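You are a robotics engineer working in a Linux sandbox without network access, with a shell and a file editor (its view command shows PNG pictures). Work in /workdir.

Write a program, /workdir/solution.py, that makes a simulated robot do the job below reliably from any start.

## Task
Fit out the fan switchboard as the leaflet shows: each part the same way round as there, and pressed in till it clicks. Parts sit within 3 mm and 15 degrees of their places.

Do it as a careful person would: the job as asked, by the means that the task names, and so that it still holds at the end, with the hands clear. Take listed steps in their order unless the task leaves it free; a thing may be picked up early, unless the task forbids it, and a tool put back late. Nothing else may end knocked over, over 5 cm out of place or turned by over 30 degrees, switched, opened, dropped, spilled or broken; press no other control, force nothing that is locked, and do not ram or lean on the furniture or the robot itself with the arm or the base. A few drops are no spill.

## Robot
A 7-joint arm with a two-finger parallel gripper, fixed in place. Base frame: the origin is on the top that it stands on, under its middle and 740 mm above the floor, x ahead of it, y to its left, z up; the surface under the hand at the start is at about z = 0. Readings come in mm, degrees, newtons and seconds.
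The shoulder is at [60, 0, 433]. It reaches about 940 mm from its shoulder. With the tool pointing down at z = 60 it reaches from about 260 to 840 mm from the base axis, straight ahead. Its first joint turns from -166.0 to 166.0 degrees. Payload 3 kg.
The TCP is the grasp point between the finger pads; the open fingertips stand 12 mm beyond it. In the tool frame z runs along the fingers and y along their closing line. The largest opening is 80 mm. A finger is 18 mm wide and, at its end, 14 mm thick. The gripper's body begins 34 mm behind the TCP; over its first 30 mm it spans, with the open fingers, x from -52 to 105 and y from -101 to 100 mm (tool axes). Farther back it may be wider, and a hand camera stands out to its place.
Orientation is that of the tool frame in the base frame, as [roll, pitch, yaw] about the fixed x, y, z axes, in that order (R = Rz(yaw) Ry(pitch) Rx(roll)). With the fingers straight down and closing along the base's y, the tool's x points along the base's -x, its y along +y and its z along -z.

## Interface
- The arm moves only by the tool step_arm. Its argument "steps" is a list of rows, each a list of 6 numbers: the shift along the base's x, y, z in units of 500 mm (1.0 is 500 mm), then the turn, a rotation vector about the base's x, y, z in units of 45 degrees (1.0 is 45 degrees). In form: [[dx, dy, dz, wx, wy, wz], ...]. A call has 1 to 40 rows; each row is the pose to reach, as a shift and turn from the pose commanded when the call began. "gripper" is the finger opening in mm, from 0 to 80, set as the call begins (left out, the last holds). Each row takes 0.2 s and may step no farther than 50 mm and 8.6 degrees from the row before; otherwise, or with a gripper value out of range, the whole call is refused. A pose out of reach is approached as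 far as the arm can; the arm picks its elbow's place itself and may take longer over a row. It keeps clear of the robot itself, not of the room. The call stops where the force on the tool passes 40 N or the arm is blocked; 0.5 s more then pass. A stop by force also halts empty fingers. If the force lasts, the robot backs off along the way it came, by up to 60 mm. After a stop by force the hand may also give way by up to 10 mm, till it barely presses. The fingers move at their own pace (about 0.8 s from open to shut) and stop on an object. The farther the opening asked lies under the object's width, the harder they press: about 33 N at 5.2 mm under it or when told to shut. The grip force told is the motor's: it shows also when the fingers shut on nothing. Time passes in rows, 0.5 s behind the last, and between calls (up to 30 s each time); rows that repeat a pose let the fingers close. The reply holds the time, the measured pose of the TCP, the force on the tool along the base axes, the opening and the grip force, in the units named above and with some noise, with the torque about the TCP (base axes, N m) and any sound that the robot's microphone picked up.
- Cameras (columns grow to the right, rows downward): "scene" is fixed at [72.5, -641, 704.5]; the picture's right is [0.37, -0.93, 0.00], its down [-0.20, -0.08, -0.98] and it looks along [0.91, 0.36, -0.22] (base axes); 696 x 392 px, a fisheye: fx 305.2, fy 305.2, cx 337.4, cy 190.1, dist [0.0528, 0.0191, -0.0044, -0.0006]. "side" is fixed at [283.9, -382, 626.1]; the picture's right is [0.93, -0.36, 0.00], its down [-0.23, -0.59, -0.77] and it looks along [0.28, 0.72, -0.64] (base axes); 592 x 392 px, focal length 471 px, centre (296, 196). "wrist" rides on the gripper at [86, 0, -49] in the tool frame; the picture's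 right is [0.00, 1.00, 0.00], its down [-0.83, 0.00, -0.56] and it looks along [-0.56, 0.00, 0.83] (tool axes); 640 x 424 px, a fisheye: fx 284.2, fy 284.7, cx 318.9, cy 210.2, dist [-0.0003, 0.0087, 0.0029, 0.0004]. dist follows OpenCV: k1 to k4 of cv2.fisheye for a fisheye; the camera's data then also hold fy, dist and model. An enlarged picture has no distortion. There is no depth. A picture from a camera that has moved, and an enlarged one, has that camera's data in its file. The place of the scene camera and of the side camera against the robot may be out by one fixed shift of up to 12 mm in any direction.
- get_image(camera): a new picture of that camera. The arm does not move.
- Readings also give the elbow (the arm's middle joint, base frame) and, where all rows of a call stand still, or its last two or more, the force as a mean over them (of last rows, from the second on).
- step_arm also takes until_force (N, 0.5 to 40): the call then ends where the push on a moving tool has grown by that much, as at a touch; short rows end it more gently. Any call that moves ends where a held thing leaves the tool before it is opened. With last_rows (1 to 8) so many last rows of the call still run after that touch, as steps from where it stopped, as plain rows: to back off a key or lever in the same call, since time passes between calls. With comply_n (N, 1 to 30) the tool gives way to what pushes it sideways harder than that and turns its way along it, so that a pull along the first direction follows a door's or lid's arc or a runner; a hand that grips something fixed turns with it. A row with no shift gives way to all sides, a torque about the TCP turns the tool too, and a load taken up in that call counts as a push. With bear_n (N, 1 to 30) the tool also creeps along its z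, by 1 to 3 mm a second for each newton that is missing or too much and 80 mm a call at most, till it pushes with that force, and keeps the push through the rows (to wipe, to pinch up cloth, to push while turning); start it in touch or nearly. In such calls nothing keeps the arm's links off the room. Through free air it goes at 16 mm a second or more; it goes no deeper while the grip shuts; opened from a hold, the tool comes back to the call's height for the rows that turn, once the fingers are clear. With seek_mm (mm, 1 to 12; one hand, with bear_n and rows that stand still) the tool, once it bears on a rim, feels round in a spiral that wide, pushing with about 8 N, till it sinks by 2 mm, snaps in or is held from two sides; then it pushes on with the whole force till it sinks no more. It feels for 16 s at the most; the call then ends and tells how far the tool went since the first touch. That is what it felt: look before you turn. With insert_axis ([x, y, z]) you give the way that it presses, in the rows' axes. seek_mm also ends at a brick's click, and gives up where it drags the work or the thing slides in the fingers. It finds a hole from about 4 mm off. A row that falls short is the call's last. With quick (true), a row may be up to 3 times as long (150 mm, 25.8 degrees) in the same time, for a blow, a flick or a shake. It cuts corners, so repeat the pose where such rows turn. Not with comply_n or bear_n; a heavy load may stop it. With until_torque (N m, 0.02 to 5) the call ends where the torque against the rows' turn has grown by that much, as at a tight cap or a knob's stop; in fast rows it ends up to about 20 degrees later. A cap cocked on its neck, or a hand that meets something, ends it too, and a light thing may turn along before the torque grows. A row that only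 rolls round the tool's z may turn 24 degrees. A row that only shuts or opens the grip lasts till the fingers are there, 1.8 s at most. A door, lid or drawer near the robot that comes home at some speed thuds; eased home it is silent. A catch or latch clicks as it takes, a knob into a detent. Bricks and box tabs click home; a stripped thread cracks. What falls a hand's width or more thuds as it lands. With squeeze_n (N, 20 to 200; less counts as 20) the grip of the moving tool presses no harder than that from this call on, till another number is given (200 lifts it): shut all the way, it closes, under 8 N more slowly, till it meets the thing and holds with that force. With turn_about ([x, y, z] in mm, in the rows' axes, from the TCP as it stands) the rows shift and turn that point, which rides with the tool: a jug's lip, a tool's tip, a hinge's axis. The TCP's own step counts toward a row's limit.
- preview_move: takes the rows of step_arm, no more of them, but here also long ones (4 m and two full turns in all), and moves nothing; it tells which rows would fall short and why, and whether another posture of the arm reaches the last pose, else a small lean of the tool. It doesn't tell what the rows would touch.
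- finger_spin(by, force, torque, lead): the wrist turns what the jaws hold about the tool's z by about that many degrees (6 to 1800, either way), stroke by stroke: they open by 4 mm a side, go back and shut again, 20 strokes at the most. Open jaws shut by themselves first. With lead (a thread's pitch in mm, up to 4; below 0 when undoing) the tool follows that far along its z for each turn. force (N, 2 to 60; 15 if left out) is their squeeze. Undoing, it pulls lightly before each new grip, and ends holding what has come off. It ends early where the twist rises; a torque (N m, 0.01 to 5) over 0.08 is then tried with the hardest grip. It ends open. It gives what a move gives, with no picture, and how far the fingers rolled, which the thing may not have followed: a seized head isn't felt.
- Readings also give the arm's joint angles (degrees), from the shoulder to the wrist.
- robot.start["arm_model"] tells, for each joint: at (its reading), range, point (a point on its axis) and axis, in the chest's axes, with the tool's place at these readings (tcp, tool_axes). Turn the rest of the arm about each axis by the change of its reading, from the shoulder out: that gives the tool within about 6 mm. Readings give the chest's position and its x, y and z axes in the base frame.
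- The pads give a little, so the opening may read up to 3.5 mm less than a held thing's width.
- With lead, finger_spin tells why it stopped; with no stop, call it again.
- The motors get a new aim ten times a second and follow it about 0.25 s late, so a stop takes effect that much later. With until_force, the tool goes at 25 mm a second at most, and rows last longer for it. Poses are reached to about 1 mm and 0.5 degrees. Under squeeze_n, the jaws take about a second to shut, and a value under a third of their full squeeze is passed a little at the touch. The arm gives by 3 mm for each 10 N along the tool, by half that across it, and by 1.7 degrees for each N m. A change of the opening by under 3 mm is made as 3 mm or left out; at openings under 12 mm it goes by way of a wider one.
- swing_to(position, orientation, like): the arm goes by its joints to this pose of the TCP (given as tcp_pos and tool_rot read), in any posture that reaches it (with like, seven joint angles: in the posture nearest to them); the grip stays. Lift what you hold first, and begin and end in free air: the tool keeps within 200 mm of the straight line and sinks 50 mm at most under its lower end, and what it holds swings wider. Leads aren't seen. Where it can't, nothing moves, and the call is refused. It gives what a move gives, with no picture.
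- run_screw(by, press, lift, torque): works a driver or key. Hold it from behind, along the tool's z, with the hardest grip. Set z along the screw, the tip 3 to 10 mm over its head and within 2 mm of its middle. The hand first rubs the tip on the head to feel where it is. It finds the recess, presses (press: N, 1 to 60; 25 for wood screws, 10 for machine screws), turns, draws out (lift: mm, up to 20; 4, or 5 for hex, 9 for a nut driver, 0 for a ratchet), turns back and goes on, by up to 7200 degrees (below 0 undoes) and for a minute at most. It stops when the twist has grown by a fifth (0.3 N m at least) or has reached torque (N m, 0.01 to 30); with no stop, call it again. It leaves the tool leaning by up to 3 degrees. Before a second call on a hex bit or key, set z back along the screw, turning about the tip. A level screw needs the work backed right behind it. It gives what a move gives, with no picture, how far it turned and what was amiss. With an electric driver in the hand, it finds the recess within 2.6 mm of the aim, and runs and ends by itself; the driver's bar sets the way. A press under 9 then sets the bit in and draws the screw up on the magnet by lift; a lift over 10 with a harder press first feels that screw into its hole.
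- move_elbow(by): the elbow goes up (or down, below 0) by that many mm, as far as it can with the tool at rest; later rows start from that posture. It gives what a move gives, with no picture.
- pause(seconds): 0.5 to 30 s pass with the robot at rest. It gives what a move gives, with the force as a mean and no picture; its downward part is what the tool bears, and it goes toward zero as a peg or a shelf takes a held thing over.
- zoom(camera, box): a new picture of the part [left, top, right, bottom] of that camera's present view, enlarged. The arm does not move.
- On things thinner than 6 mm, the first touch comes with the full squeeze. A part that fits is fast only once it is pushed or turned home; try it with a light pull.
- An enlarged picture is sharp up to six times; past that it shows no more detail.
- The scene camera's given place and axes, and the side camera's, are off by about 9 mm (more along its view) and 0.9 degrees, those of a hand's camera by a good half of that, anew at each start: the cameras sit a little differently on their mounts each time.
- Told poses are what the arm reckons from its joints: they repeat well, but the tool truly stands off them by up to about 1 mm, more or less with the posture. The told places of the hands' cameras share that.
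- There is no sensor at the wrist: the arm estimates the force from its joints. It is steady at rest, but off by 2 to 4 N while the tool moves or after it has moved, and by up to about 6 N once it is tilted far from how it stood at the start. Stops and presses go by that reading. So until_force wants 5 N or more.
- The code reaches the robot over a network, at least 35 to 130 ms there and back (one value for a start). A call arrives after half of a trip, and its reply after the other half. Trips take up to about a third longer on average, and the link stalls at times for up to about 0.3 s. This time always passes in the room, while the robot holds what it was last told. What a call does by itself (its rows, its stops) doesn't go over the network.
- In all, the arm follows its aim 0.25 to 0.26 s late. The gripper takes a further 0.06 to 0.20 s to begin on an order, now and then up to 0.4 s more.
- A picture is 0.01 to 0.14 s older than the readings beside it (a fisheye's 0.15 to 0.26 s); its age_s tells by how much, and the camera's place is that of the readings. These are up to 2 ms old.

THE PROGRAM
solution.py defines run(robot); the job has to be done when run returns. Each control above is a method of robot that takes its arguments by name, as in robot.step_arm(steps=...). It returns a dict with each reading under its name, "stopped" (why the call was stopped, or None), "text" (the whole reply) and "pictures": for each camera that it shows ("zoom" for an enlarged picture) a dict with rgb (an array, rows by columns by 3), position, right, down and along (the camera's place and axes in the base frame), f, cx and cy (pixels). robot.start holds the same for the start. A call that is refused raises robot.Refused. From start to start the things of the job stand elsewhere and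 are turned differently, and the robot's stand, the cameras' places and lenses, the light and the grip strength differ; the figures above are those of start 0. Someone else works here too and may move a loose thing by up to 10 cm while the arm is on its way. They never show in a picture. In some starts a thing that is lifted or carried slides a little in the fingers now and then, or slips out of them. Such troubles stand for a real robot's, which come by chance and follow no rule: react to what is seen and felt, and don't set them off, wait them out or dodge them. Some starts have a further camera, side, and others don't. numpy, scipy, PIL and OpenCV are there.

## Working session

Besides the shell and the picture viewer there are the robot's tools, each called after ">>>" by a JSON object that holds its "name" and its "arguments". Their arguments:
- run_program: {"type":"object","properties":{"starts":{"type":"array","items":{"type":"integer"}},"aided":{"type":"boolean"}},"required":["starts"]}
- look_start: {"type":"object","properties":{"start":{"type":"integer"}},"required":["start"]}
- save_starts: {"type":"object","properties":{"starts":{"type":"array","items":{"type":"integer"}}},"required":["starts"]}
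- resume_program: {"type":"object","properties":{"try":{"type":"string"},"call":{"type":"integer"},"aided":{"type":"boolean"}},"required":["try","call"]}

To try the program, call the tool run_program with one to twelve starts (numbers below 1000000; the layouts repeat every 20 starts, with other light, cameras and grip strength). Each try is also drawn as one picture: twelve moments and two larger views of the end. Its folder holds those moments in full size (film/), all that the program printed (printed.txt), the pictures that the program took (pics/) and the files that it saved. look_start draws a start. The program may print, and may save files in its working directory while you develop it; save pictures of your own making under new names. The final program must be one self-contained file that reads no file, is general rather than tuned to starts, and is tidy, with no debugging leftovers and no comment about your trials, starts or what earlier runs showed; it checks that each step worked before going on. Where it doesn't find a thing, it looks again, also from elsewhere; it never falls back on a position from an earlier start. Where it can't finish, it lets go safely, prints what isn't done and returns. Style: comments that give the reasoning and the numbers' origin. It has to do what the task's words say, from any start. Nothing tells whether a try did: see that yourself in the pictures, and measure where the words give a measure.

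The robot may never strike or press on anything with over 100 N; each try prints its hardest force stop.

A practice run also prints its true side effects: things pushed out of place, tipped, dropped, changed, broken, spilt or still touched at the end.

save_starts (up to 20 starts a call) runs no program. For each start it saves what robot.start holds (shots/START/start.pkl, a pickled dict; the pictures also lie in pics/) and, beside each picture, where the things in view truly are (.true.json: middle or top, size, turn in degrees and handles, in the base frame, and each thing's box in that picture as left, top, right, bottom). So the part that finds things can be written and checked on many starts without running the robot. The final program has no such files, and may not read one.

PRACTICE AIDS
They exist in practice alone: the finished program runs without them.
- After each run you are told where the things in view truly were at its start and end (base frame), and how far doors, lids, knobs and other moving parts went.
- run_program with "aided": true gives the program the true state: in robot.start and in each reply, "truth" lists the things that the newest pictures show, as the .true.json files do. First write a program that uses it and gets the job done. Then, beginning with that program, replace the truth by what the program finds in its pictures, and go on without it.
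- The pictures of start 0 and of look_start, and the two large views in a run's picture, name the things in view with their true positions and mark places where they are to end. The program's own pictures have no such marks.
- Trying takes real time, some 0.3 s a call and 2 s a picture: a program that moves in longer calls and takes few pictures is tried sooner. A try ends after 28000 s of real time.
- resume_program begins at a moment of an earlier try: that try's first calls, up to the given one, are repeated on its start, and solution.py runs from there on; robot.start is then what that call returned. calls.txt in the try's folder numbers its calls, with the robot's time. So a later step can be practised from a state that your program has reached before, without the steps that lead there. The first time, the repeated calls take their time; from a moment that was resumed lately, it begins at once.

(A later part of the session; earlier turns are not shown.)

```bash
cd /workdir; ls drops.txt resume.txt stop.txt; cat drops.txt; ./build.sh; cat src/s7_job.py
```

```text
drops.txt
0
import 0.7


# ---------------------------------------------------------------- the job

# Pictures of these spots, in the board's frame, cover the job's share of the bench.
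SEARCH_SPOTS = np.array([(110, -170, 0), (330, -130, 0), (330, 120, 0), (110, 130, 0),
                         (-110, 130, 0), (-340, 130, 0), (-340, -140, 0), (-110, -170, 0)])
LOOKOUT = 400, 320  # reach and height that have the hand over the leaflet's top and the elbow over the base
PUSH = 30           # the most that the arm can bear down with; a push fit needs up to 25
MOVE_LIMIT = 8      # a part needs five moves at worst: two shifts, two quarter turns and the fitting
SETBACK_LIMIT = 8   # in one step, before it is given up


class Job:
    def __init__(self, robot):
        self.arm, self.bench = Arm(robot), Bench()
        self.load = None  # the piece in the fingers, and its hold

    # ------------------------------------------------------------ getting about

    def travel(self, goal, then=(), **options):
        """Go to the goal by a free route, if the robot can also go on from there through `then`."""
        arm, bench = self.arm, self.bench
        piece, hold = self.load or (None, None)
        points = apply(hold.held, piece.kind.corners) if piece else None
        opening = max(arm.opening, options.get('gripper', 0))
        space = Space(bench, piece)
        # The pose counts as a mishap till it is reached, so that the next plan prefers another one.
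        bench.mishaps.append([goal, *then][-1])
        for attempt in range(2):
            ways = space.routes(arm.tool, goal, opening, points)
            for way in ways[attempt:attempt + 1]:
                cramped = bench.board is None or space.cramped(postures(way)[2]).any()
                if arm.follow(way, goal, then, cramped, **options):
                    bench.mishaps.pop()
                    return True
        return False

    def face(self, spot, distance, side=None):
        """Aim the camera at a spot from this distance; if a side is given, looking about that way.

        With the fingers straight down the camera looks 34 degrees off the vertical, clear of the lamps' glare.
        """
        space = Space(self.bench)
        sides = np.arange(0, 360, 15)
        tools = np.array([pose(turn=way * Z) @ STRAIGHT_DOWN for way in sides])
        aim = apply(self.arm.camera, distance * Z)
        tools[:, :3, 3] = spot - tools[:, :3, :3] @ aim
        sight = apply(tools, aim + np.linspace(0.25, 1, 20)[:, None] * (self.arm.camera[:3, 3] - aim))
        _, cost, links = postures(tools)
        cost += 5 * (headroom(space.wide, sight) < 0) + 1.5 * space.cramped(links)
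        cost[(hand_room(space.wide, tools, FULL_OPENING) < 20) | (link_room(space.wide, links) < 0)] = np.inf
        if side is None:
            cost += [abs(polar(tool)[5] - polar(self.arm.tool)[5]) / 200 + abs(polar(tool)[5]) / 200 for tool in tools]
        else:
            cost += (wrap(sides - side) / 30) ** 2
        return any(self.travel(tools[k], gripper=FULL_OPENING) for k in np.argsort(cost)[:4] if np.isfinite(cost[k]))

    # ------------------------------------------------------------ finding things

    def find_board(self):
        """Look round from above everything till the board is in view.

        The walls are not known yet, so the hand draws in and turns on the spot. If that fails,
        it moves on for the next attempt, but only toward what looked most like the board.
        """
        arm = self.arm
        arm.unhook()
        around = min(polar(arm.tool)[0], MAST_SIDE)
        likeliest = 0, around
        for roll in (0, -55, -110, 55, 110):
            if not self.travel(from_polar((around, *LOOKOUT, 0, 0, roll)), gripper=FULL_OPENING):
                continue
            for guess in board_guesses(arm.look()):
                view = arm.look(apply(guess, BOARD_TOP * Z), 180)
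                board, support = fit_board(view, guess)
                # From afar, where a hole is only ten pixels wide, any clutter has edges in the right places.
                if support > 0.75 and norm(board[:3, 3] - view.eye) < 750:
                    return view, pose((*board[:2, 3], 0), bearing(board[:3, 0]) * Z)
                likeliest = max(likeliest, (support, bearing(guess[:3, 3] - SHOULDER)))
        self.travel(from_polar((around + np.clip(likeliest[1] - around, -25, 25), *LOOKOUT, 0, 0, 0)))
        raise Setback('the board is nowhere to be seen')

    def survey(self):
        """Find the board and the leaflet, calibrate the camera and look the whole bench over."""
        arm = self.arm
        bench = self.bench = Bench()
        view, board = self.find_board()
        bench.wall_in(board)
        views, top = [view], apply(board, BOARD_TOP * Z)
        facing, leaflet = bearing(board[:3, 1]), None
        for side in (facing, facing + 40, facing - 40):
            if self.face(apply(board, 100 * Y), 500, side):
                views.append(arm.look(top, 170))
                board, arm.mount = calibrate(views, board, arm.mount)
                leaflet = find_leaflet(arm.look(), board)
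                if leaflet is not None:
                    break
        if leaflet is None:
            raise Setback('the leaflet is nowhere to be seen')
        bench.furnish(board, leaflet)
        for side in (facing - 90, facing, facing + 90):
            if self.face(top, 230, side):
                views.append(arm.look(top, 150))
                board, arm.mount = calibrate(views, board, arm.mount)
        bench.furnish(board, leaflet)
        for spot in apply(board, SEARCH_SPOTS):
            self.scan(spot, thorough=False)

    def scan(self, spot, side=None, thorough=True):
        spot = spot * (1, 1, 0)
        if self.face(spot, 380, side):
            self.bench.scan(self.arm.look(spot, 170), spot, thorough)

    def search(self, kind, near):
        """Scan from `near` outward, and from other sides, till no part of this kind is lost."""
        bench = self.bench
        spots = [near, bench.board[:3, 3], *apply(bench.board, SEARCH_SPOTS)]
        views = [(norm((spot - near)[:2]) / 120 + rank, spot, turn)
                 for spot in spots for rank, turn in enumerate((None, 70, -70, 180))]
        # Likeliest of all, it has been taken for a part of another kind.
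        views += [(0.5, piece.middle, None) for piece in bench.doubtful()]
        for _, spot, turn in sorted(views, key=lambda view: view[0]):
            if kind in bench.lost():
                self.scan(spot, turn and bearing(spot - SHOULDER) + turn)

    def confirm(self, piece):
        """Look at the piece from close by and note what it is and how it lies. Tells whether that is beyond doubt."""
        bench, expected = self.bench, piece.pose
        view = self.arm.look(piece.middle, 60)
        blockers = bench.furniture() + bench.blockers(piece.middle, piece)
        T, support = settle(view, piece.kind, expected, blockers)
        found = None if piece.perched else locate(
            view, bench.wanted(), piece.middle * (1, 1, 0), 25, blockers, None if piece.setbacks else piece.kind)
        if not found and support < 0.85:
            fallen = bench.fallen(view, piece.kind, piece.middle, 25, piece)
            if fallen is not None:
                # In glare a wrong pose may match the colours best, so the edges decide.
                found = piece.kind, (fallen if settle(view, piece.kind, fallen, blockers)[1] > support else T)
        # Its edges alone must do where it sticks in its seat, or where glare washes out its colours.
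        if not found and support < 0.75:
            bench.forget(piece)
            raise Setback(f'the {piece.kind.name} is not where it was')
        kind, T = found or (piece.kind, T)
        if kind is not piece.kind:
            piece.kind, piece.pose = kind, T
            raise Setback(f'the part in view is the {kind.name}')
        piece.pose = kind.twin(T, expected)
        if kind.round:
            piece.pose = read_ends(view, kind, piece.pose)
        marked = read_marks(view, kind, piece.pose)
        if marked is not None:
            piece.pose = marked
        # Seen along its axis, a knob on its side has the outline of a standing one, so two looks must agree.
        return marked is not None and abs(piece.pose[:3, 2] @ expected[:3, 2]) > 0.7

    # ------------------------------------------------------------ handling

    def approach(self, piece, plan):
        """Hover over the piece for the best move that `plan` offers, till a look confirms that move."""
        seen = sure = False
        for _ in range(6):
            moves = plan()
            if not moves:
                break
            near = [move for move in moves if move.cost < moves[0].cost + 1 and self.hovers(move.hold)]
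            if near and seen:
                if near[0].purpose == 'fit' and not sure:
                    self.bench.mishaps.append(near[0].hold.tool)
                    raise Setback(f'it is not clear which way round the {piece.kind.name} is')
                return [move for move in moves if move.hold is near[0].hold]
            holds = list(dict.fromkeys(move.hold for move in moves))[:3]
            seen = any(self.travel(raised(hold.tool, HOVER), [hold.tool], gripper=hold.opening) for hold in holds)
            if seen:
                # If this look fails, the next one is to come from another side.
                self.bench.mishaps.append(raised(self.arm.tool, -HOVER))
                sure = self.confirm(piece)
                self.bench.mishaps.pop()
        return []

    def hovers(self, hold):
        shift, turn = difference(self.arm.tool, raised(hold.tool, HOVER))
        return norm(shift) < 15 and norm(turn) < 16

    def take(self, piece, hold):
        arm = self.arm
        self.bench.mishaps.append(hold.tool)
        arm.move([raised(hold.tool, HOVER)], gripper=hold.opening)
        if arm.feel(hold.tool) > 3:
            raise Setback('the fingers met something on the way down')
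        arm.wait(gripper=0)
        # The fingers centre the part between them; along the pads it sits as the hand happened to stop.
        miss = inverse(arm.tool) @ hold.tool
        hold.held = pose(miss[:3, 3] * (1, 0, 1), turn_of(miss) * Y) @ hold.held
        hold.width = np.clip(arm.opening + 1, hold.swivelled, hold.width)
        self.load = piece, hold
        if not self.gripping():
            self.release(hold.opening)
            raise Setback(f'the fingers did not close on the {piece.kind.name} as planned')
        # Fingers that strive to shut could flick the part away if it slipped. Aimed 3.5 under its width they
        # still hold with 20. Under 12 they cannot be set so finely, and a perched part may need a hard pull.
        snug = min(arm.opening, hold.swivelled) - 3.5
        if snug > 12 and not piece.perched:
            arm.wait(gripper=snug)
        arm.move([raised(arm.tool, 20)], step=10)
        self.check_grip()
        self.bench.mishaps.pop()

    def gripping(self):
        """The pads give, so the opening reads up to 3.5 under the part's width."""
        return self.arm.pinches and -7 < self.arm.opening - self.load[1].width < 2.5

    def check_grip(self):
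        if not self.gripping():
            raise Slip(f'the {self.load[0].kind.name} is not in the fingers as planned')

    def carry(self, goals, height):
        """Bring the load to this height over the first of the goals that can be reached; gives that goal."""
        _, hold = self.load
        for goal in goals[:6]:
            tool = goal @ inverse(hold.held)
            if self.travel(raised(tool, height), [tool]):
                self.check_grip()
                return goal
        raise Setback('there is no way to carry the part on')

    def release(self, opening):
        arm = self.arm
        arm.wait(3, gripper=min(opening, FULL_OPENING))
        self.load = None
        arm.move([raised(arm.tool, HOVER)], step=15)

    def put_down(self, goals):
        piece, hold = self.load
        goal = self.carry(goals, 35)
        left = self.arm.feel(raised(goal @ inverse(hold.held), 0.5))
        self.check_grip()
        # The part may have slid down between the pads, or righted itself there if it was perched.
        if left > (20 if piece.perched else 12):
            raise Setback('something is in the way on the table')
        # Once let go, it settles on the nearest of its flat sides.
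        piece.pose = piece.kind.settled(goal)
        self.release(hold.width + TIGHT_PLAY + 2)

    def line_up(self, goal):
        """From one picture of the held part and the board: the tool's pose that would have the part home.

        Errors of the camera and the arm shift both alike, so they drop out.
        """
        arm, bench = self.arm, self.bench
        piece, hold = self.load
        kind = piece.kind
        view = arm.look(apply(arm.tool @ hold.held, kind.middle), 75)
        # Between the pads it can slide along them and turn about the closing line, but little else.
        # One picture tells depth poorly, so the hold as taken counts unless the edges speak against it.
        fits = [fit_edges(view, kind.solids, arm.tool @ hold.held, spread, arm.tool @ pose(PAD_MIDDLE * Z))
                for spread in ((1, 1, 2.5, 0.7, 2, 0.7), (4, 1, 8, 1, 15, 1))]
        T, support = fits[0] if fits[0][1] > fits[1][1] - 0.08 else fits[1]
        if support < 0.55:
            raise Setback(f'the {kind.name} is not seen in the fingers')
        marked = read_marks(view, kind, T)
        hold.held = inverse(arm.tool) @ (T if marked is None else marked)
        home = self.seat_in(view, goal, [(solid, T) for solid in kind.solids]) @ inverse(hold.held)
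        if norm(difference(arm.tool, home)[1]) > 15:
            raise Setback(f'the {kind.name} has turned in the fingers')
        return home

    def seat_in(self, view, seat, blockers):
        """Where this view has the seat, going by the board's rim, its empty holes and the parts already fitted."""
        bench = self.bench
        solids = BOARD_LINES + [solid.shifted(STEPS[step][1]) for step, piece in bench.fitted.items()
                                for solid in piece.kind.solids[0 if piece.kind.round else 1:]]
        # The board has a millimetre or two of play between its cleats.
        board, support = fit_edges(view, solids, bench.board, (3, 3, 1.5, 0.2, 0.2, 1),
                                   frame(seat[:3, 3], bench.board[:3, :3]), blockers)
        return board @ inverse(bench.board) @ seat if support > 0.5 else seat

    def press_in(self, home):
        """Push the part down till it clicks. Tells whether it went in; if not, it is still held over the rim."""
        arm = self.arm
        piece, hold = self.load
        arm.clicked = False
        arm.feel(home)
        self.check_grip()
        if not arm.clicked:
            # The push needs the hardest grip. A small spiral finds the hole if the part has landed on its rim.
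            arm.wait(gripper=0)
            arm.wait(10, bear_n=PUSH, seek_mm=3)
            arm.ease()
        for last_try in (False, True):
            height = arm.tool[2, 3] - home[2, 3]
            # The fingertips clear the seat by 2.5. If they have slid down onto it, the part may still stand proud.
            slid = height < -1.5
            if (arm.clicked and not slid) or height > piece.kind.depth - 2.5:
                break
            if slid or last_try:
                # Take it anew, higher up; that also frees a part that the fingers held askew.
                arm.wait(3, gripper=hold.width + TIGHT_PLAY)
                arm.move([raised(home, max(height, 0) + 3)])
                arm.wait(gripper=0)
            arm.wait(10, bear_n=PUSH)
            arm.ease()
        return arm.clicked or arm.tool[2, 3] - home[2, 3] < 1

    def fit(self, goals, step):
        arm, bench = self.arm, self.bench
        piece, hold = self.load
        kind = piece.kind
        for _ in range(3):
            # 25 over its seat's rim the part clears everything that is already fitted.
            goal = self.carry(goals, kind.depth + 25)
            home = self.line_up(goal)
            arm.move([raised(home, kind.depth + 5)], step=10)
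            if self.press_in(home):
                break
            arm.move([raised(home, kind.depth + 25)], step=10)
        else:
            raise Setback(f'the {kind.name} does not go in')
        piece.pose = goal
        self.release(hold.width + TIGHT_PLAY + 1)
        self.verify(piece, goal)
        bench.forget(piece)
        bench.fitted[step] = piece

    def verify(self, piece, goal):
        """See that the part, now let go, sits down on its seat and the right way round."""
        arm, bench, kind = self.arm, self.bench, piece.kind
        view = arm.look(piece.middle, 75)
        seat = self.seat_in(view, goal, [(solid, goal) for solid in kind.solids])
        blockers = [(BOX, seat @ inverse(goal) @ bench.board)] + bench.blockers(piece.middle, piece)
        T, support = fit_edges(view, kind.solids, seat, (0.5, 0.5, 8, 1, 1, 1), seat, blockers)
        if support < 0.6:
            if not arm.clicked:
                bench.forget(piece)
                raise Setback(f'the {kind.name} is not seen in its seat')
            T = seat
        marked = read_marks(view, kind, T)
        T = T if marked is None else marked
        shift, turn = difference(seat, T)
        # The task allows 3 mm and 15 degrees; a part that has not clicked stands about 2 mm proud.
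        if norm(shift) > (2.7 if arm.clicked else 1.4) or norm(turn) > 12:
            piece.pose = goal @ inverse(seat) @ T
            raise Setback(f'the {kind.name} does not sit right')

    def advance(self, piece, step):
        """Make one move for the piece: stand it up, shift it or fit it, or else clear a neighbour away."""
        bench = self.bench
        seat = bench.board @ pose(STEPS[step][1])
        moves = self.approach(piece, lambda: Planner(bench, piece).moves(seat))
        if not moves:
            piece, moves = self.approach_neighbour(piece)
        self.take(piece, moves[0].hold)
        goals = [move.goal for move in moves]
        if moves[0].purpose == 'fit':
            self.fit(goals, step)
        else:
            self.put_down(goals)
            piece.shifts += moves[0].purpose == 'shift'

    def approach_neighbour(self, piece):
        """The nearest loose part within the hand's span of this one that can be shifted, and the moves for that."""
        bench = self.bench
        for other in sorted(bench.loose, key=lambda other: norm(other.middle - piece.middle))[1:]:
            if norm(other.middle - piece.middle) < 140:
                moves = self.approach(other, lambda: Planner(bench, other, piece.middle).shifts())
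                if moves:
                    return other, moves
        # The second time, it is likelier that it was seen wrongly: it is to be found anew.
        if piece.setbacks:
            bench.forget(piece)
            self.scan(piece.middle)
        raise Setback(f'the {piece.kind.name} cannot be got at')

    def recover(self):
        """After a setback: put down what is still held, free the fingers and rise."""
        arm, bench = self.arm, self.bench
        arm.wait(4)
        arm.ease()
        if self.load:
            piece, hold = self.load
            if arm.pinches:
                try:
                    arm.move([raised(arm.tool, 25)], step=10)
                    planner = Planner(bench, piece)
                    moves = planner.best_goals('shift', hold, *planner.table_goals(-piece.pose[2, :3]))
                    return self.put_down([move.goal for move in moves[:5]] + [piece.pose])
                except Setback:
                    arm.feel(raised(arm.tool, -arm.tool[2, 3]))
                    arm.wait(3, gripper=min(arm.opening + PLAY, FULL_OPENING))
            bench.forget(piece)
            self.load = None
        arm.step(between(arm.tool, raised(arm.tool, HOVER), 15))

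    def next_piece(self, kind):
        """One that has fallen on the board must go first; else the least troublesome and the furthest along."""
        return min((piece for piece in self.bench.loose if piece.kind is kind), default=None, key=lambda piece: (
            not piece.perched, piece.setbacks, not piece.upright, piece.shifts == 0, norm(piece.middle - SHOULDER)))

    def complete(self, step):
        """Work on one step till its part is fitted, looking again after each setback."""
        kind, near, piece, setbacks = STEPS[step][0], self.bench.board[:3, 3], None, 0
        while setbacks < SETBACK_LIMIT:
            try:
                if setbacks:
                    self.recover()
                    self.scan(near)
                self.search(kind, near)
                for _ in range(MOVE_LIMIT):
                    piece = self.next_piece(kind)
                    if piece is None:
                        print(f'Step {step + 1}: no {kind.name} is to be seen.')
                        return
                    self.advance(piece, step)
                    piece.setbacks = 0
                    if step in self.bench.fitted:
                        return
                raise Setback(f'the {kind.name} gets no nearer to its seat')
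            except Setback as trouble:
                print(f'Step {step + 1}: {trouble}.')
                near = self.arm.tool[:3, 3]
                # Slips come by chance, so they are less of a reason to give up.
                setbacks += 0.25 if isinstance(trouble, Slip) else 1
                if piece:
                    piece.setbacks += 1
        self.retire()

    def assemble(self):
        """The leaflet's steps in their order, then once more those that were given up while the bench was fuller."""
        for step, (_, _, base) in 2 * list(enumerate(STEPS)):
            if step not in self.bench.fitted and (base is None or base in self.bench.fitted):
                self.complete(step)

    def retire(self):
        """Let go of whatever is still held and take the hand well clear."""
        with contextlib.suppress(Setback):
            if self.load:
                self.recover()
            self.travel(from_polar((polar(self.arm.tool)[0], *LOOKOUT, 0, 0, 0)), gripper=FULL_OPENING)


def run(robot):
    job = Job(robot)
    try:
        for _ in range(3):
            try:
                job.survey()
            except Setback as trouble:
                print(f'Survey: {trouble}.')
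            else:
                job.assemble()
                break
    finally:
        job.retire()
        left = [kind.name for step, (kind, _, _) in enumerate(STEPS) if step not in job.bench.fitted]
        print(f'Not fitted: {", ".join(left)}.' if left else 'All parts are fitted.')ls: cannot access 'resume.txt': No such file or directory
ls: cannot access 'stop.txt': No such file or directory
```

```bash
cd /workdir; cat src/s5_bench.py
```

```text
# ---------------------------------------------------------------- the bench

def skin(solids, spacing):
    """Points that cover the solids' surfaces, corners included."""
    points = []
    for face in (face for solid in solids for face in solid.faces):
        for a, b in zip(face[1:], face[2:]):
            count = int(2 * max(norm(a - face[0]), norm(b - face[0])) / spacing) + 1
            shares = np.array([(i, j) for i in range(count + 1) for j in range(count + 1 - i)]) / count
            points.append(face[0] + shares @ np.array([a - face[0], b - face[0]]))
    points = np.vstack(points)
    thinned = np.unique(np.floor(points / spacing), axis=0, return_index=True)[1]
    return np.vstack([points[thinned]] + [solid.corners for solid in solids])


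FINGER_SKIN = skin(hand_solids(0)[1:2], 6)
BODY_SKIN = np.vstack([skin(HAND_BODY[:3], 10), skin(HAND_BODY[3:], 25)])
LINK_SKIN = 65 * unit([p for p in itertools.product((-1, 0, 1), (-1, 0, 1), (-1, 0)) if any(p)])
# The elbow's housing stands out by 120 mm, and it drifts aside by up to 50 in a short turn, 120 in a long one.
ELBOW_SKIN, ELBOW_SWEEP = (radius * heading(np.arange(0, 360, 30)) for radius in (170, 240))

HOVER = 45  # height over a hold from which the camera checks the part
WALL_HEIGHT = 2000
MAP_CELL, MAP_COUNT = 2, 1100
MAP_GRID = level_grid(np.zeros(3), MAP_COUNT, MAP_CELL).astype(np.float32)


def cells(points):
    index = (points[..., :2] / MAP_CELL + MAP_COUNT // 2 + 0.5).astype(int).clip(0, MAP_COUNT - 1)
    return index[..., 1], index[..., 0]


def stamp(relief, points):
    """Raise the relief under the points' hull to their top."""
    rows, columns = cells(points)
    window = relief[rows.min():rows.max() + 1, columns.min():columns.max() + 1]
    hull = cv2.convexHull(np.c_[columns - columns.min(), rows - rows.min()].astype(np.int32))
    np.maximum(window, cv2.fillConvexPoly(np.zeros_like(window), hull, float(points[:, 2].max())), out=window)


def widened(relief, margin):
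    size = 2 * round(margin / MAP_CELL) + 1
    return cv2.dilate(relief, cv2.getStructuringElement(cv2.MORPH_ELLIPSE, (size, size)))


def headroom(relief, points):
    return (points[..., 2] - relief[cells(points)]).min(-1)


def hand_room(relief, tools, openings):
    """The least height of the hand over the relief at each pose, less a margin of 3 for its body."""
    finger = FINGER_SKIN + np.reshape(openings, (-1, 1, 1)) / 2 * Y
    fingers = np.concatenate([finger, finger * (1, -1, 1)], 1)
    return np.minimum(headroom(relief, apply(tools, fingers)), headroom(relief, apply(tools, BODY_SKIN)) - 3)


def link_room(relief, links):
    points = (links[:, :, None] + LINK_SKIN).reshape(len(links), -1, 3)
    return np.minimum(headroom(relief, points), headroom(relief, links[:, -1:] + ELBOW_SKIN)) - 10


class Space:
    """Where the hand and the arm fit among the things on the bench, but for the piece that is handled."""

    def __init__(self, bench, without=None):
        self.bench, relief = bench, bench.relief(without)
        # Things stand within 2 mm of where they were seen, and a moving arm strays by up to 10.
        self.near, self.wide = widened(relief, 2), widened(relief, 11)

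    def cramped(self, links):
        """For each posture: whether a long turn could swing the elbow against a wall."""
        return headroom(self.wide, links[:, -1:] + ELBOW_SWEEP) < 0

    def rate(self, tools, openings):
        """The cost of working at each pose: its strain and more where it is tight; inf where it cannot be done."""
        openings, cost = np.broadcast_to(openings, len(tools)), np.full(len(tools), np.inf)
        fits = hand_room(self.near, tools, openings) > 1
        if fits.any():
            tools, openings = tools[fits], openings[fits]
            _, strain, links = postures(tools)
            # The hand comes from above and leaves that way.
            strain = np.maximum(strain, postures(raised(tools, HOVER))[1])
            strain += hand_room(self.wide, tools, openings) < 1
            strain += 1.5 * ((link_room(self.wide, links) < 0) | self.cramped(links))
            for T in self.bench.mishaps:
                strain += 2 * ((norm(tools[:, :3, 3] - T[:3, 3]) < 20) & (norm(turn_of(tools @ inverse(T))) < 14))
            cost[fits] = np.where(link_room(self.near, links) > 0, strain, np.inf)
        return cost

    def route_cost(self, tools, opening, load):
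        """A route keeps a wide margin all along, but where it leads out of or into a tight place."""
        _, strain, links = postures(tools)

        def free(relief, clearance):
            room = np.minimum(hand_room(relief, tools, opening), link_room(relief, links) + clearance)
            if load is not None:
                room = np.minimum(room, headroom(relief, apply(tools, load)))
            return (room > clearance) & np.isfinite(strain)

        roomy = free(self.wide, 12)
        if roomy.all():
            return strain.max()
        fits, inner = free(self.near, 1), np.flatnonzero(roomy)
        if not fits[fits.argmax():].all() or (len(inner) and not roomy[inner[0]:inner[-1]].all()):
            return np.inf
        return strain[fits].max() + 6 * (~roomy).sum() + 20 * (~fits).sum()

    def routes(self, start, goal, opening, load=None):
        """The two best free ways from start to a point above the goal: straight up, then across.

        `load` holds points of a carried part in the tool's frame. As any careful person would,
        the arm carries it low, and where it would do no harm if it fell.
        """
        a, b = polar(start), polar(goal)
        arc = np.radians(max(a[1], b[1]))  # mm for each degree of bearing
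        length, turn = norm((b - a)[:3] * (arc, 1, 1)), abs(b - a)[[0, 3, 4, 5]].sum()
        options = []
        for aside, outward in itertools.product([0] if load is None else [0, 90, -90, 180, -180], [0, 90, -90, 180]):
            bulge = np.hypot(aside, outward)
            shares = np.linspace(0, 1, int(max((length + bulge) / 30, turn / 8)) + 2)[:, None]
            way = a + (b - a) * shares + np.sin(np.pi * shares) * (aside / arc, outward, 0, 0, 0, 0)
            risk = 0 if load is None else self.bench.drop_risk(SHOULDER + heading(way[:, 0]) * way[:, 1:2])
            options += [(risk + bulge / 200 + lift / 60, min(a[2], b[2]) + lift, way)
                        for lift in (0, 15, 30, 45, 60, 80, 120, 170, 230, 300)]
        found = [(90, None)] * 2
        for cost, height, way in sorted(options, key=lambda option: option[0]):
            if cost < found[1][0]:
                tools = np.array([from_polar((*row[:2], max(row[2], height), *row[3:])) for row in way])
                found = sorted([*found, (cost + self.route_cost(tools, opening, load), tools)], key=lambda way: way[0])
        return [tools for _, tools in found[:2] if tools is not None]


class Piece:
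    """One part, and where it was last seen or put."""

    def __init__(self, kind, T):
        self.kind, self.pose = kind, T
        self.shifts = 0  # how often it was moved only to get a better hold of it
        self.setbacks = 0

    @property
    def corners(self):
        return apply(self.pose, self.kind.corners)

    @property
    def middle(self):
        return apply(self.pose, self.kind.middle)

    @property
    def upright(self):
        return self.pose[2, 2] > 0.97

    @property
    def perched(self):
        """Whether it rests on anything but the table alone."""
        return norm(apply(self.kind.settled(self.pose), self.kind.corners) - self.corners).max() > 4

    def covers(self, other):
        """Whether the other's middle lies in this piece or within 5 of it; the thinnest part would keep 8 away."""
        local = np.append(apply(inverse(self.pose), other.middle), 1)
        return any((solid.planes @ local).max() - solid.fillet < 5 for solid in self.kind.solids)


class Bench:
    """What is known of the table and of the things on it."""

    def __init__(self):
        self.board = self.leaflet = None
        self.loose, self.fitted = [], {}
        self.mishaps = []  # tool poses that could not be reached, or at which something went wrong
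        self.bare = np.zeros((MAP_COUNT, MAP_COUNT), bool)
        self.clutter = np.zeros(self.bare.shape, np.float32)
        # Till the leaflet is found, anything may be as tall as that.
        self.fixed = np.full(self.bare.shape, LEAFLET_HEIGHT, np.float32)

    def wall_in(self, board):
        """Beyond the job's share of the bench stand the walls, behind and to the left."""
        self.board = board
        x, y, _ = np.moveaxis((MAP_GRID - board[:3, 3]) @ board[:3, :3], -1, 0)
        self.fixed[(y > 390) | (x < -590)] = WALL_HEIGHT

    def furnish(self, board, leaflet):
        self.leaflet = leaflet
        x, y, _ = np.moveaxis((MAP_GRID - leaflet[:3, 3]) @ leaflet[:3, :3], -1, 0)
        # The margins cover the error of the leaflet's measured pose.
        wedge = ((y + 6) * LEAFLET_SLOPE).clip(0, LEAFLET_HEIGHT + 5) * (abs(x) < LEAFLET_WIDTH / 2 + 12)
        # To the right stands another job with a leaflet of its own.
        x, y, _ = np.moveaxis((MAP_GRID - board[:3, 3]) @ board[:3, :3], -1, 0)
        neighbour = np.maximum(120 * (x > 560), (LEAFLET_SLOPE * (y - 160)).clip(0, LEAFLET_HEIGHT) * (x > 470))
        self.fixed = np.maximum(wedge, neighbour).astype(np.float32)
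        self.wall_in(board)
        for solid, T in self.furniture():
            if solid is not LEAFLET:
                stamp(self.fixed, apply(T, solid.corners))

    def furniture(self):
        return ([(solid, self.board) for solid in (BOX, *CLEATS)] + [(LEAFLET, self.leaflet)]
                + [(solid, np.eye(4)) for solid in STAND])

    def pieces(self, without=None):
        return [piece for piece in (*self.loose, *self.fitted.values()) if piece is not without]

    def add(self, piece):
        """Two things cannot share a place: the newer look counts, unless it took a larger part's shadow for a knob."""
        rivals = [other for other in self.loose if piece.covers(other) or other.covers(piece)]
        if all(other.kind.radius < piece.kind.radius + 8 for other in rivals):
            self.loose = [other for other in self.loose if other not in rivals] + [piece]

    def forget(self, piece):
        self.loose = [other for other in self.loose if other is not piece]

    def wanted(self):
        return Counter(kind for step, (kind, _, _) in enumerate(STEPS) if step not in self.fitted)

    def lost(self):
        return self.wanted() - Counter(piece.kind for piece in self.loose)

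    def doubtful(self):
        """The pieces of a kind that is listed too often: one was mistaken, or has been moved and listed twice."""
        surplus = Counter(piece.kind for piece in self.loose) - self.wanted()
        return [piece for piece in self.loose if piece.kind in surplus]

    def blockers(self, near, without=None):
        """The other parts that may hide something near this spot, each solid with its pose."""
        return [(solid, piece.pose) for piece in self.pieces(without) if norm(piece.middle - near) < 130
                for solid in piece.kind.solids]

    def relief(self, without=None):
        """A map of heights."""
        relief = np.maximum(self.fixed, self.clutter)
        for piece in self.pieces(without):
            for solid in piece.kind.solids:
                stamp(relief, apply(piece.pose, solid.corners))
        return relief

    def drop_risk(self, way):
        """The cost of carrying a part over these points: 1 for each 100 mm over the furniture, and more
        near the wide holes, through which a narrow part would fall into the hollow board for good."""
        risk = 1.0 * (self.fixed[cells(way)] > 0)
        for step, (kind, place, _) in enumerate(STEPS):
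            if kind in (REGULATOR, SOCKET) and step not in self.fitted:
                risk += 6 * (1 - norm((way - apply(self.board, np.array(place)))[:, :2]) / 80).clip(0)
        return norm(np.diff(way, axis=0)) @ risk[1:] / 100

    def fallen(self, view, kind, spot, reach, without=None):
        """The pose of a part of this kind that lies or leans near the spot; None if there is none."""
        scenery = [(piece.kind.solids + piece.kind.marks, piece.pose) for piece in self.pieces(without)]
        T = locate_fallen(view, kind, spot, reach, self.furniture() + self.blockers(spot, without), scenery)
        # What seems to float in the air is one of the leaflet's drawings, seen beyond the board,
        # and what seems to lie under the stand is a bit of the robot.
        if (T is None or headroom(widened(self.relief(without), 8), apply(T, kind.corners)) > 18
                or headroom(self.fixed, apply(T, kind.middle[None])) < -BOARD_TOP):
            return None
        # One picture tells depth poorly, but nothing lies under the table.
        sight = view.eye - apply(T, kind.middle)
        T = pose(sight / sight[2] * max(0, -apply(T, kind.corners)[:, 2].min())) @ T
        return T if Piece(kind, T).perched else kind.settled(T)

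    def seek_lost(self, view, spot, reach):
        """A lost part that lies or leans near the spot; None if there is none."""
        for kind in self.lost():
            T = self.fallen(view, kind, spot, reach)
            if T is not None:
                return Piece(kind, T)
        return None

    def scan(self, view, spot, thorough):
        """Bring the loose parts, the bare table and the clutter round the spot up to date.

        A thorough scan also seeks lost parts on the board, and leaning on other things.
        """
        furniture, doubtful = self.furniture(), self.doubtful()
        for piece in self.loose:
            blockers = furniture + self.blockers(piece.middle, piece)
            if view.sees(piece.corners, blockers).mean() > 0.9 and piece.middle[2] < BOARD_TOP:
                gone, _ = Patch(view, piece.middle, 1.25, blockers).backdrop_shares(piece.kind.solids, piece.pose)
                if gone > 0.5 or (piece in doubtful and norm(piece.middle - spot) < 100):
                    self.forget(piece)

        grid = level_grid(spot * (1, 1, 0) + 8 * Z, 240, MAP_CELL)
        known = [(solid, piece.pose) for piece in self.pieces() for solid in piece.kind.solids[:2]]
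        seen = view.sees(grid, furniture + known, 4)
        shades = view.shades(grid)
        table = seen & (misfit(shades, 'table') < 0.5)
        odd = ndimage.binary_opening(seen & ~table, np.ones((4, 4)))
        x, y, _ = np.moveaxis(apply(inverse(self.board), grid), -1, 0)
        todo = odd & (x > -560) & (x < 480) & (y > -365) & (y < 360)
        puzzles = [(apply(self.board, (BOARD_TOP + 18) * Z), 120)] if norm(spot - self.board[:3, 3]) < 220 else []
        while todo.any():
            thickness = ndimage.distance_transform_edt(np.pad(todo, 1))[1:-1, 1:-1] * MAP_CELL
            if thickness.max() < 6:
                break
            seed = grid[np.unravel_index(thickness.argmax(), thickness.shape)] * (1, 1, 0)
            found = locate(view, self.wanted(), seed, 22, furniture + self.blockers(seed))
            if found:
                piece = Piece(*found)
                if thorough and piece.kind not in self.lost():
                    # All of that kind are accounted for, so this is likelier a lost part that looks like it.
                    piece = self.seek_lost(view, piece.middle, 15) or piece
                self.add(piece)
                todo &= view.sees(grid, [(solid, piece.pose) for solid in piece.kind.solids[:2]], 5)
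            else:
                puzzles.append((seed + 20 * Z, 25))
            todo &= norm((grid - seed)[..., :2]) > (6 if found else thickness.max() + 12)
        for middle, reach in puzzles if thorough else ():
            piece = self.seek_lost(view, middle, reach)
            if piece:
                self.loose.append(piece)

        # What is not recognised counts as tall as the tallest part, but for the red scrap tray of 24 mm.
        red = ndimage.binary_dilation(misfit(shades, 'red', True) < 0.5, iterations=6)
        self.bare[cells(grid[table])], self.clutter[cells(grid[table])] = True, 0
        self.bare[cells(grid[odd])], self.clutter[cells(grid[odd])] = False, np.where(red, 25, 46)[odd]
        # What the pictures showed of a known part is no clutter, and the table goes on under it.
        for piece in self.loose:
            around = level_grid(piece.middle, 60, MAP_CELL)
            around = around[norm(around - piece.middle) < piece.kind.radius + 22]
            self.bare[cells(around)], self.clutter[cells(around)] = True, 0

    def free_spots(self, piece, avoid=None, count=10):
        """Places on the table to put the piece down for a while, with a cost for each: roomy, near, easy to reach."""
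        free = ndimage.binary_closing(self.bare[::4, ::4], iterations=2)
        free &= widened(self.relief(piece), 4)[::4, ::4] == 0
        room, points = ndimage.distance_transform_edt(free) * 4 * MAP_CELL, MAP_GRID[::4, ::4].astype(float)
        from_walls = ndimage.distance_transform_edt(self.fixed[::4, ::4] < WALL_HEIGHT) * 4 * MAP_CELL
        reach = norm((points - SHOULDER)[..., :2])
        cost = (((110 - room).clip(0) / 40) ** 2 + ((260 - from_walls).clip(0) / 80) ** 2
                + ((abs(reach - 510) - 60).clip(0) / 90) ** 2
                + norm(points - piece.middle) / 400 + norm(points - self.board[:3, 3]) / 600)
        cost[room < piece.kind.radius + 25] = np.inf
        if avoid is not None:
            cost[norm(points - avoid) < 170] = np.inf
        spots = []
        while len(spots) < count and np.isfinite(cost.min()):
            best = np.unravel_index(cost.argmin(), cost.shape)
            spots.append((points[best], cost[best]))
            cost[norm(points - points[best]) < 60] = np.inf
        return spots
```

>>> {"name": "run_program", "arguments": {"starts": [6105]}}

```text
start 6105: the program ran to its end; ended at 2298 s after 2612 calls; force stops 0; side effects: none; picture: runs/045_start6105/film.png
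truly, at the start (base frame, mm): white switch module middle [755.0, 381.0, 11.0], turned -102.0 degrees; white switch module middle [674.0, 145.0, 11.0], turned -154.0 degrees; white switch module middle [409.0, 346.0, 11.0], turned 93.0 degrees; white switch module middle [535.0, 5.0, 11.0], turned 123.0 degrees; red indicator module middle [490.0, 367.0, 11.0], turned 155.0 degrees; ivory fuse holder middle [627.0, 272.0, 11.0], turned 86.0 degrees; cream fan regulator middle [293.0, -41.0, 20.0], turned 53.0 degrees; grey dimmer module middle [233.0, 195.0, 11.0], turned 93.0 degrees; white socket module middle [185.0, 38.0, 15.0], turned -87.0 degrees; green fuse carrier middle [382.0, 263.0, 8.0], turned -35.0 degrees; blue regulator knob middle [281.0, 88.0, 8.0], turned 5.0 degrees; black dimmer knob middle [219.0, -86.0, 8.0], turned 83.0 degrees
truly, at the end (base frame, mm): white switch module middle [498.0, 117.0, 42.0], turned -135.0 degrees; white switch module middle [519.0, 138.0, 42.0], turned -135.0 degrees; white switch module middle [541.0, 159.0, 42.0], turned -135.0 degrees; white switch module middle [562.0, 180.0, 42.0], turned -136.0 degrees; red indicator module middle [476.0, 96.0, 41.0], turned 44.0 degrees; ivory fuse holder middle [455.0, 75.0, 39.0], turned 45.0 degrees; cream fan regulator middle [313.0, -54.0, 20.0], turned -6.0 degrees; grey dimmer module middle [233.0, 195.0, 11.0], turned 93.0 degrees; white socket module middle [185.0, 38.0, 15.0], turned -87.0 degrees; green fuse carrier middle [455.0, 75.0, 57.0], turned 44.0 degrees; blue regulator knob middle [281.0, 88.0, 8.0], turned 5.0 degrees; black dimmer knob middle [219.0, -86.0, 8.0], turned 83.0 degrees; red scrap tray middle [133.0, -154.0, 12.0], turned -135.0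 degrees; fan switchboard middle [483.0, 154.0, 23.0], turned -135.0 degrees; leaflet middle [694.0, -58.0, 133.0], turned -135.0 degrees
Step 1: the white switch is not where it was.
Step 4: the arm stopped in row 16: the held thing left the tool.
Step 6: the arm stopped in row 4: the held thing left the tool.
Step 8: the arm stopped in row 4: the held thing left the tool.
Step 8: no cream fan regulator is to be seen.
Step 9: the grey dimmer cannot be got at.
Step 9: the grey dimmer cannot be got at.
Step 9: no grey dimmer is to be seen.
Step 10: the white socket cannot be got at.
Step 10: the white socket cannot be got at.
Step 10: no white socket is to be seen.
Step 8: no cream fan regulator is to be seen.
Step 9: no grey dimmer is to be seen.
Step 10: no white socket is to be seen.
Not fitted: cream fan regulator, grey dimmer, white socket, black dimmer knob, blue regulator knob.
calls 2612 cpu 1166
```

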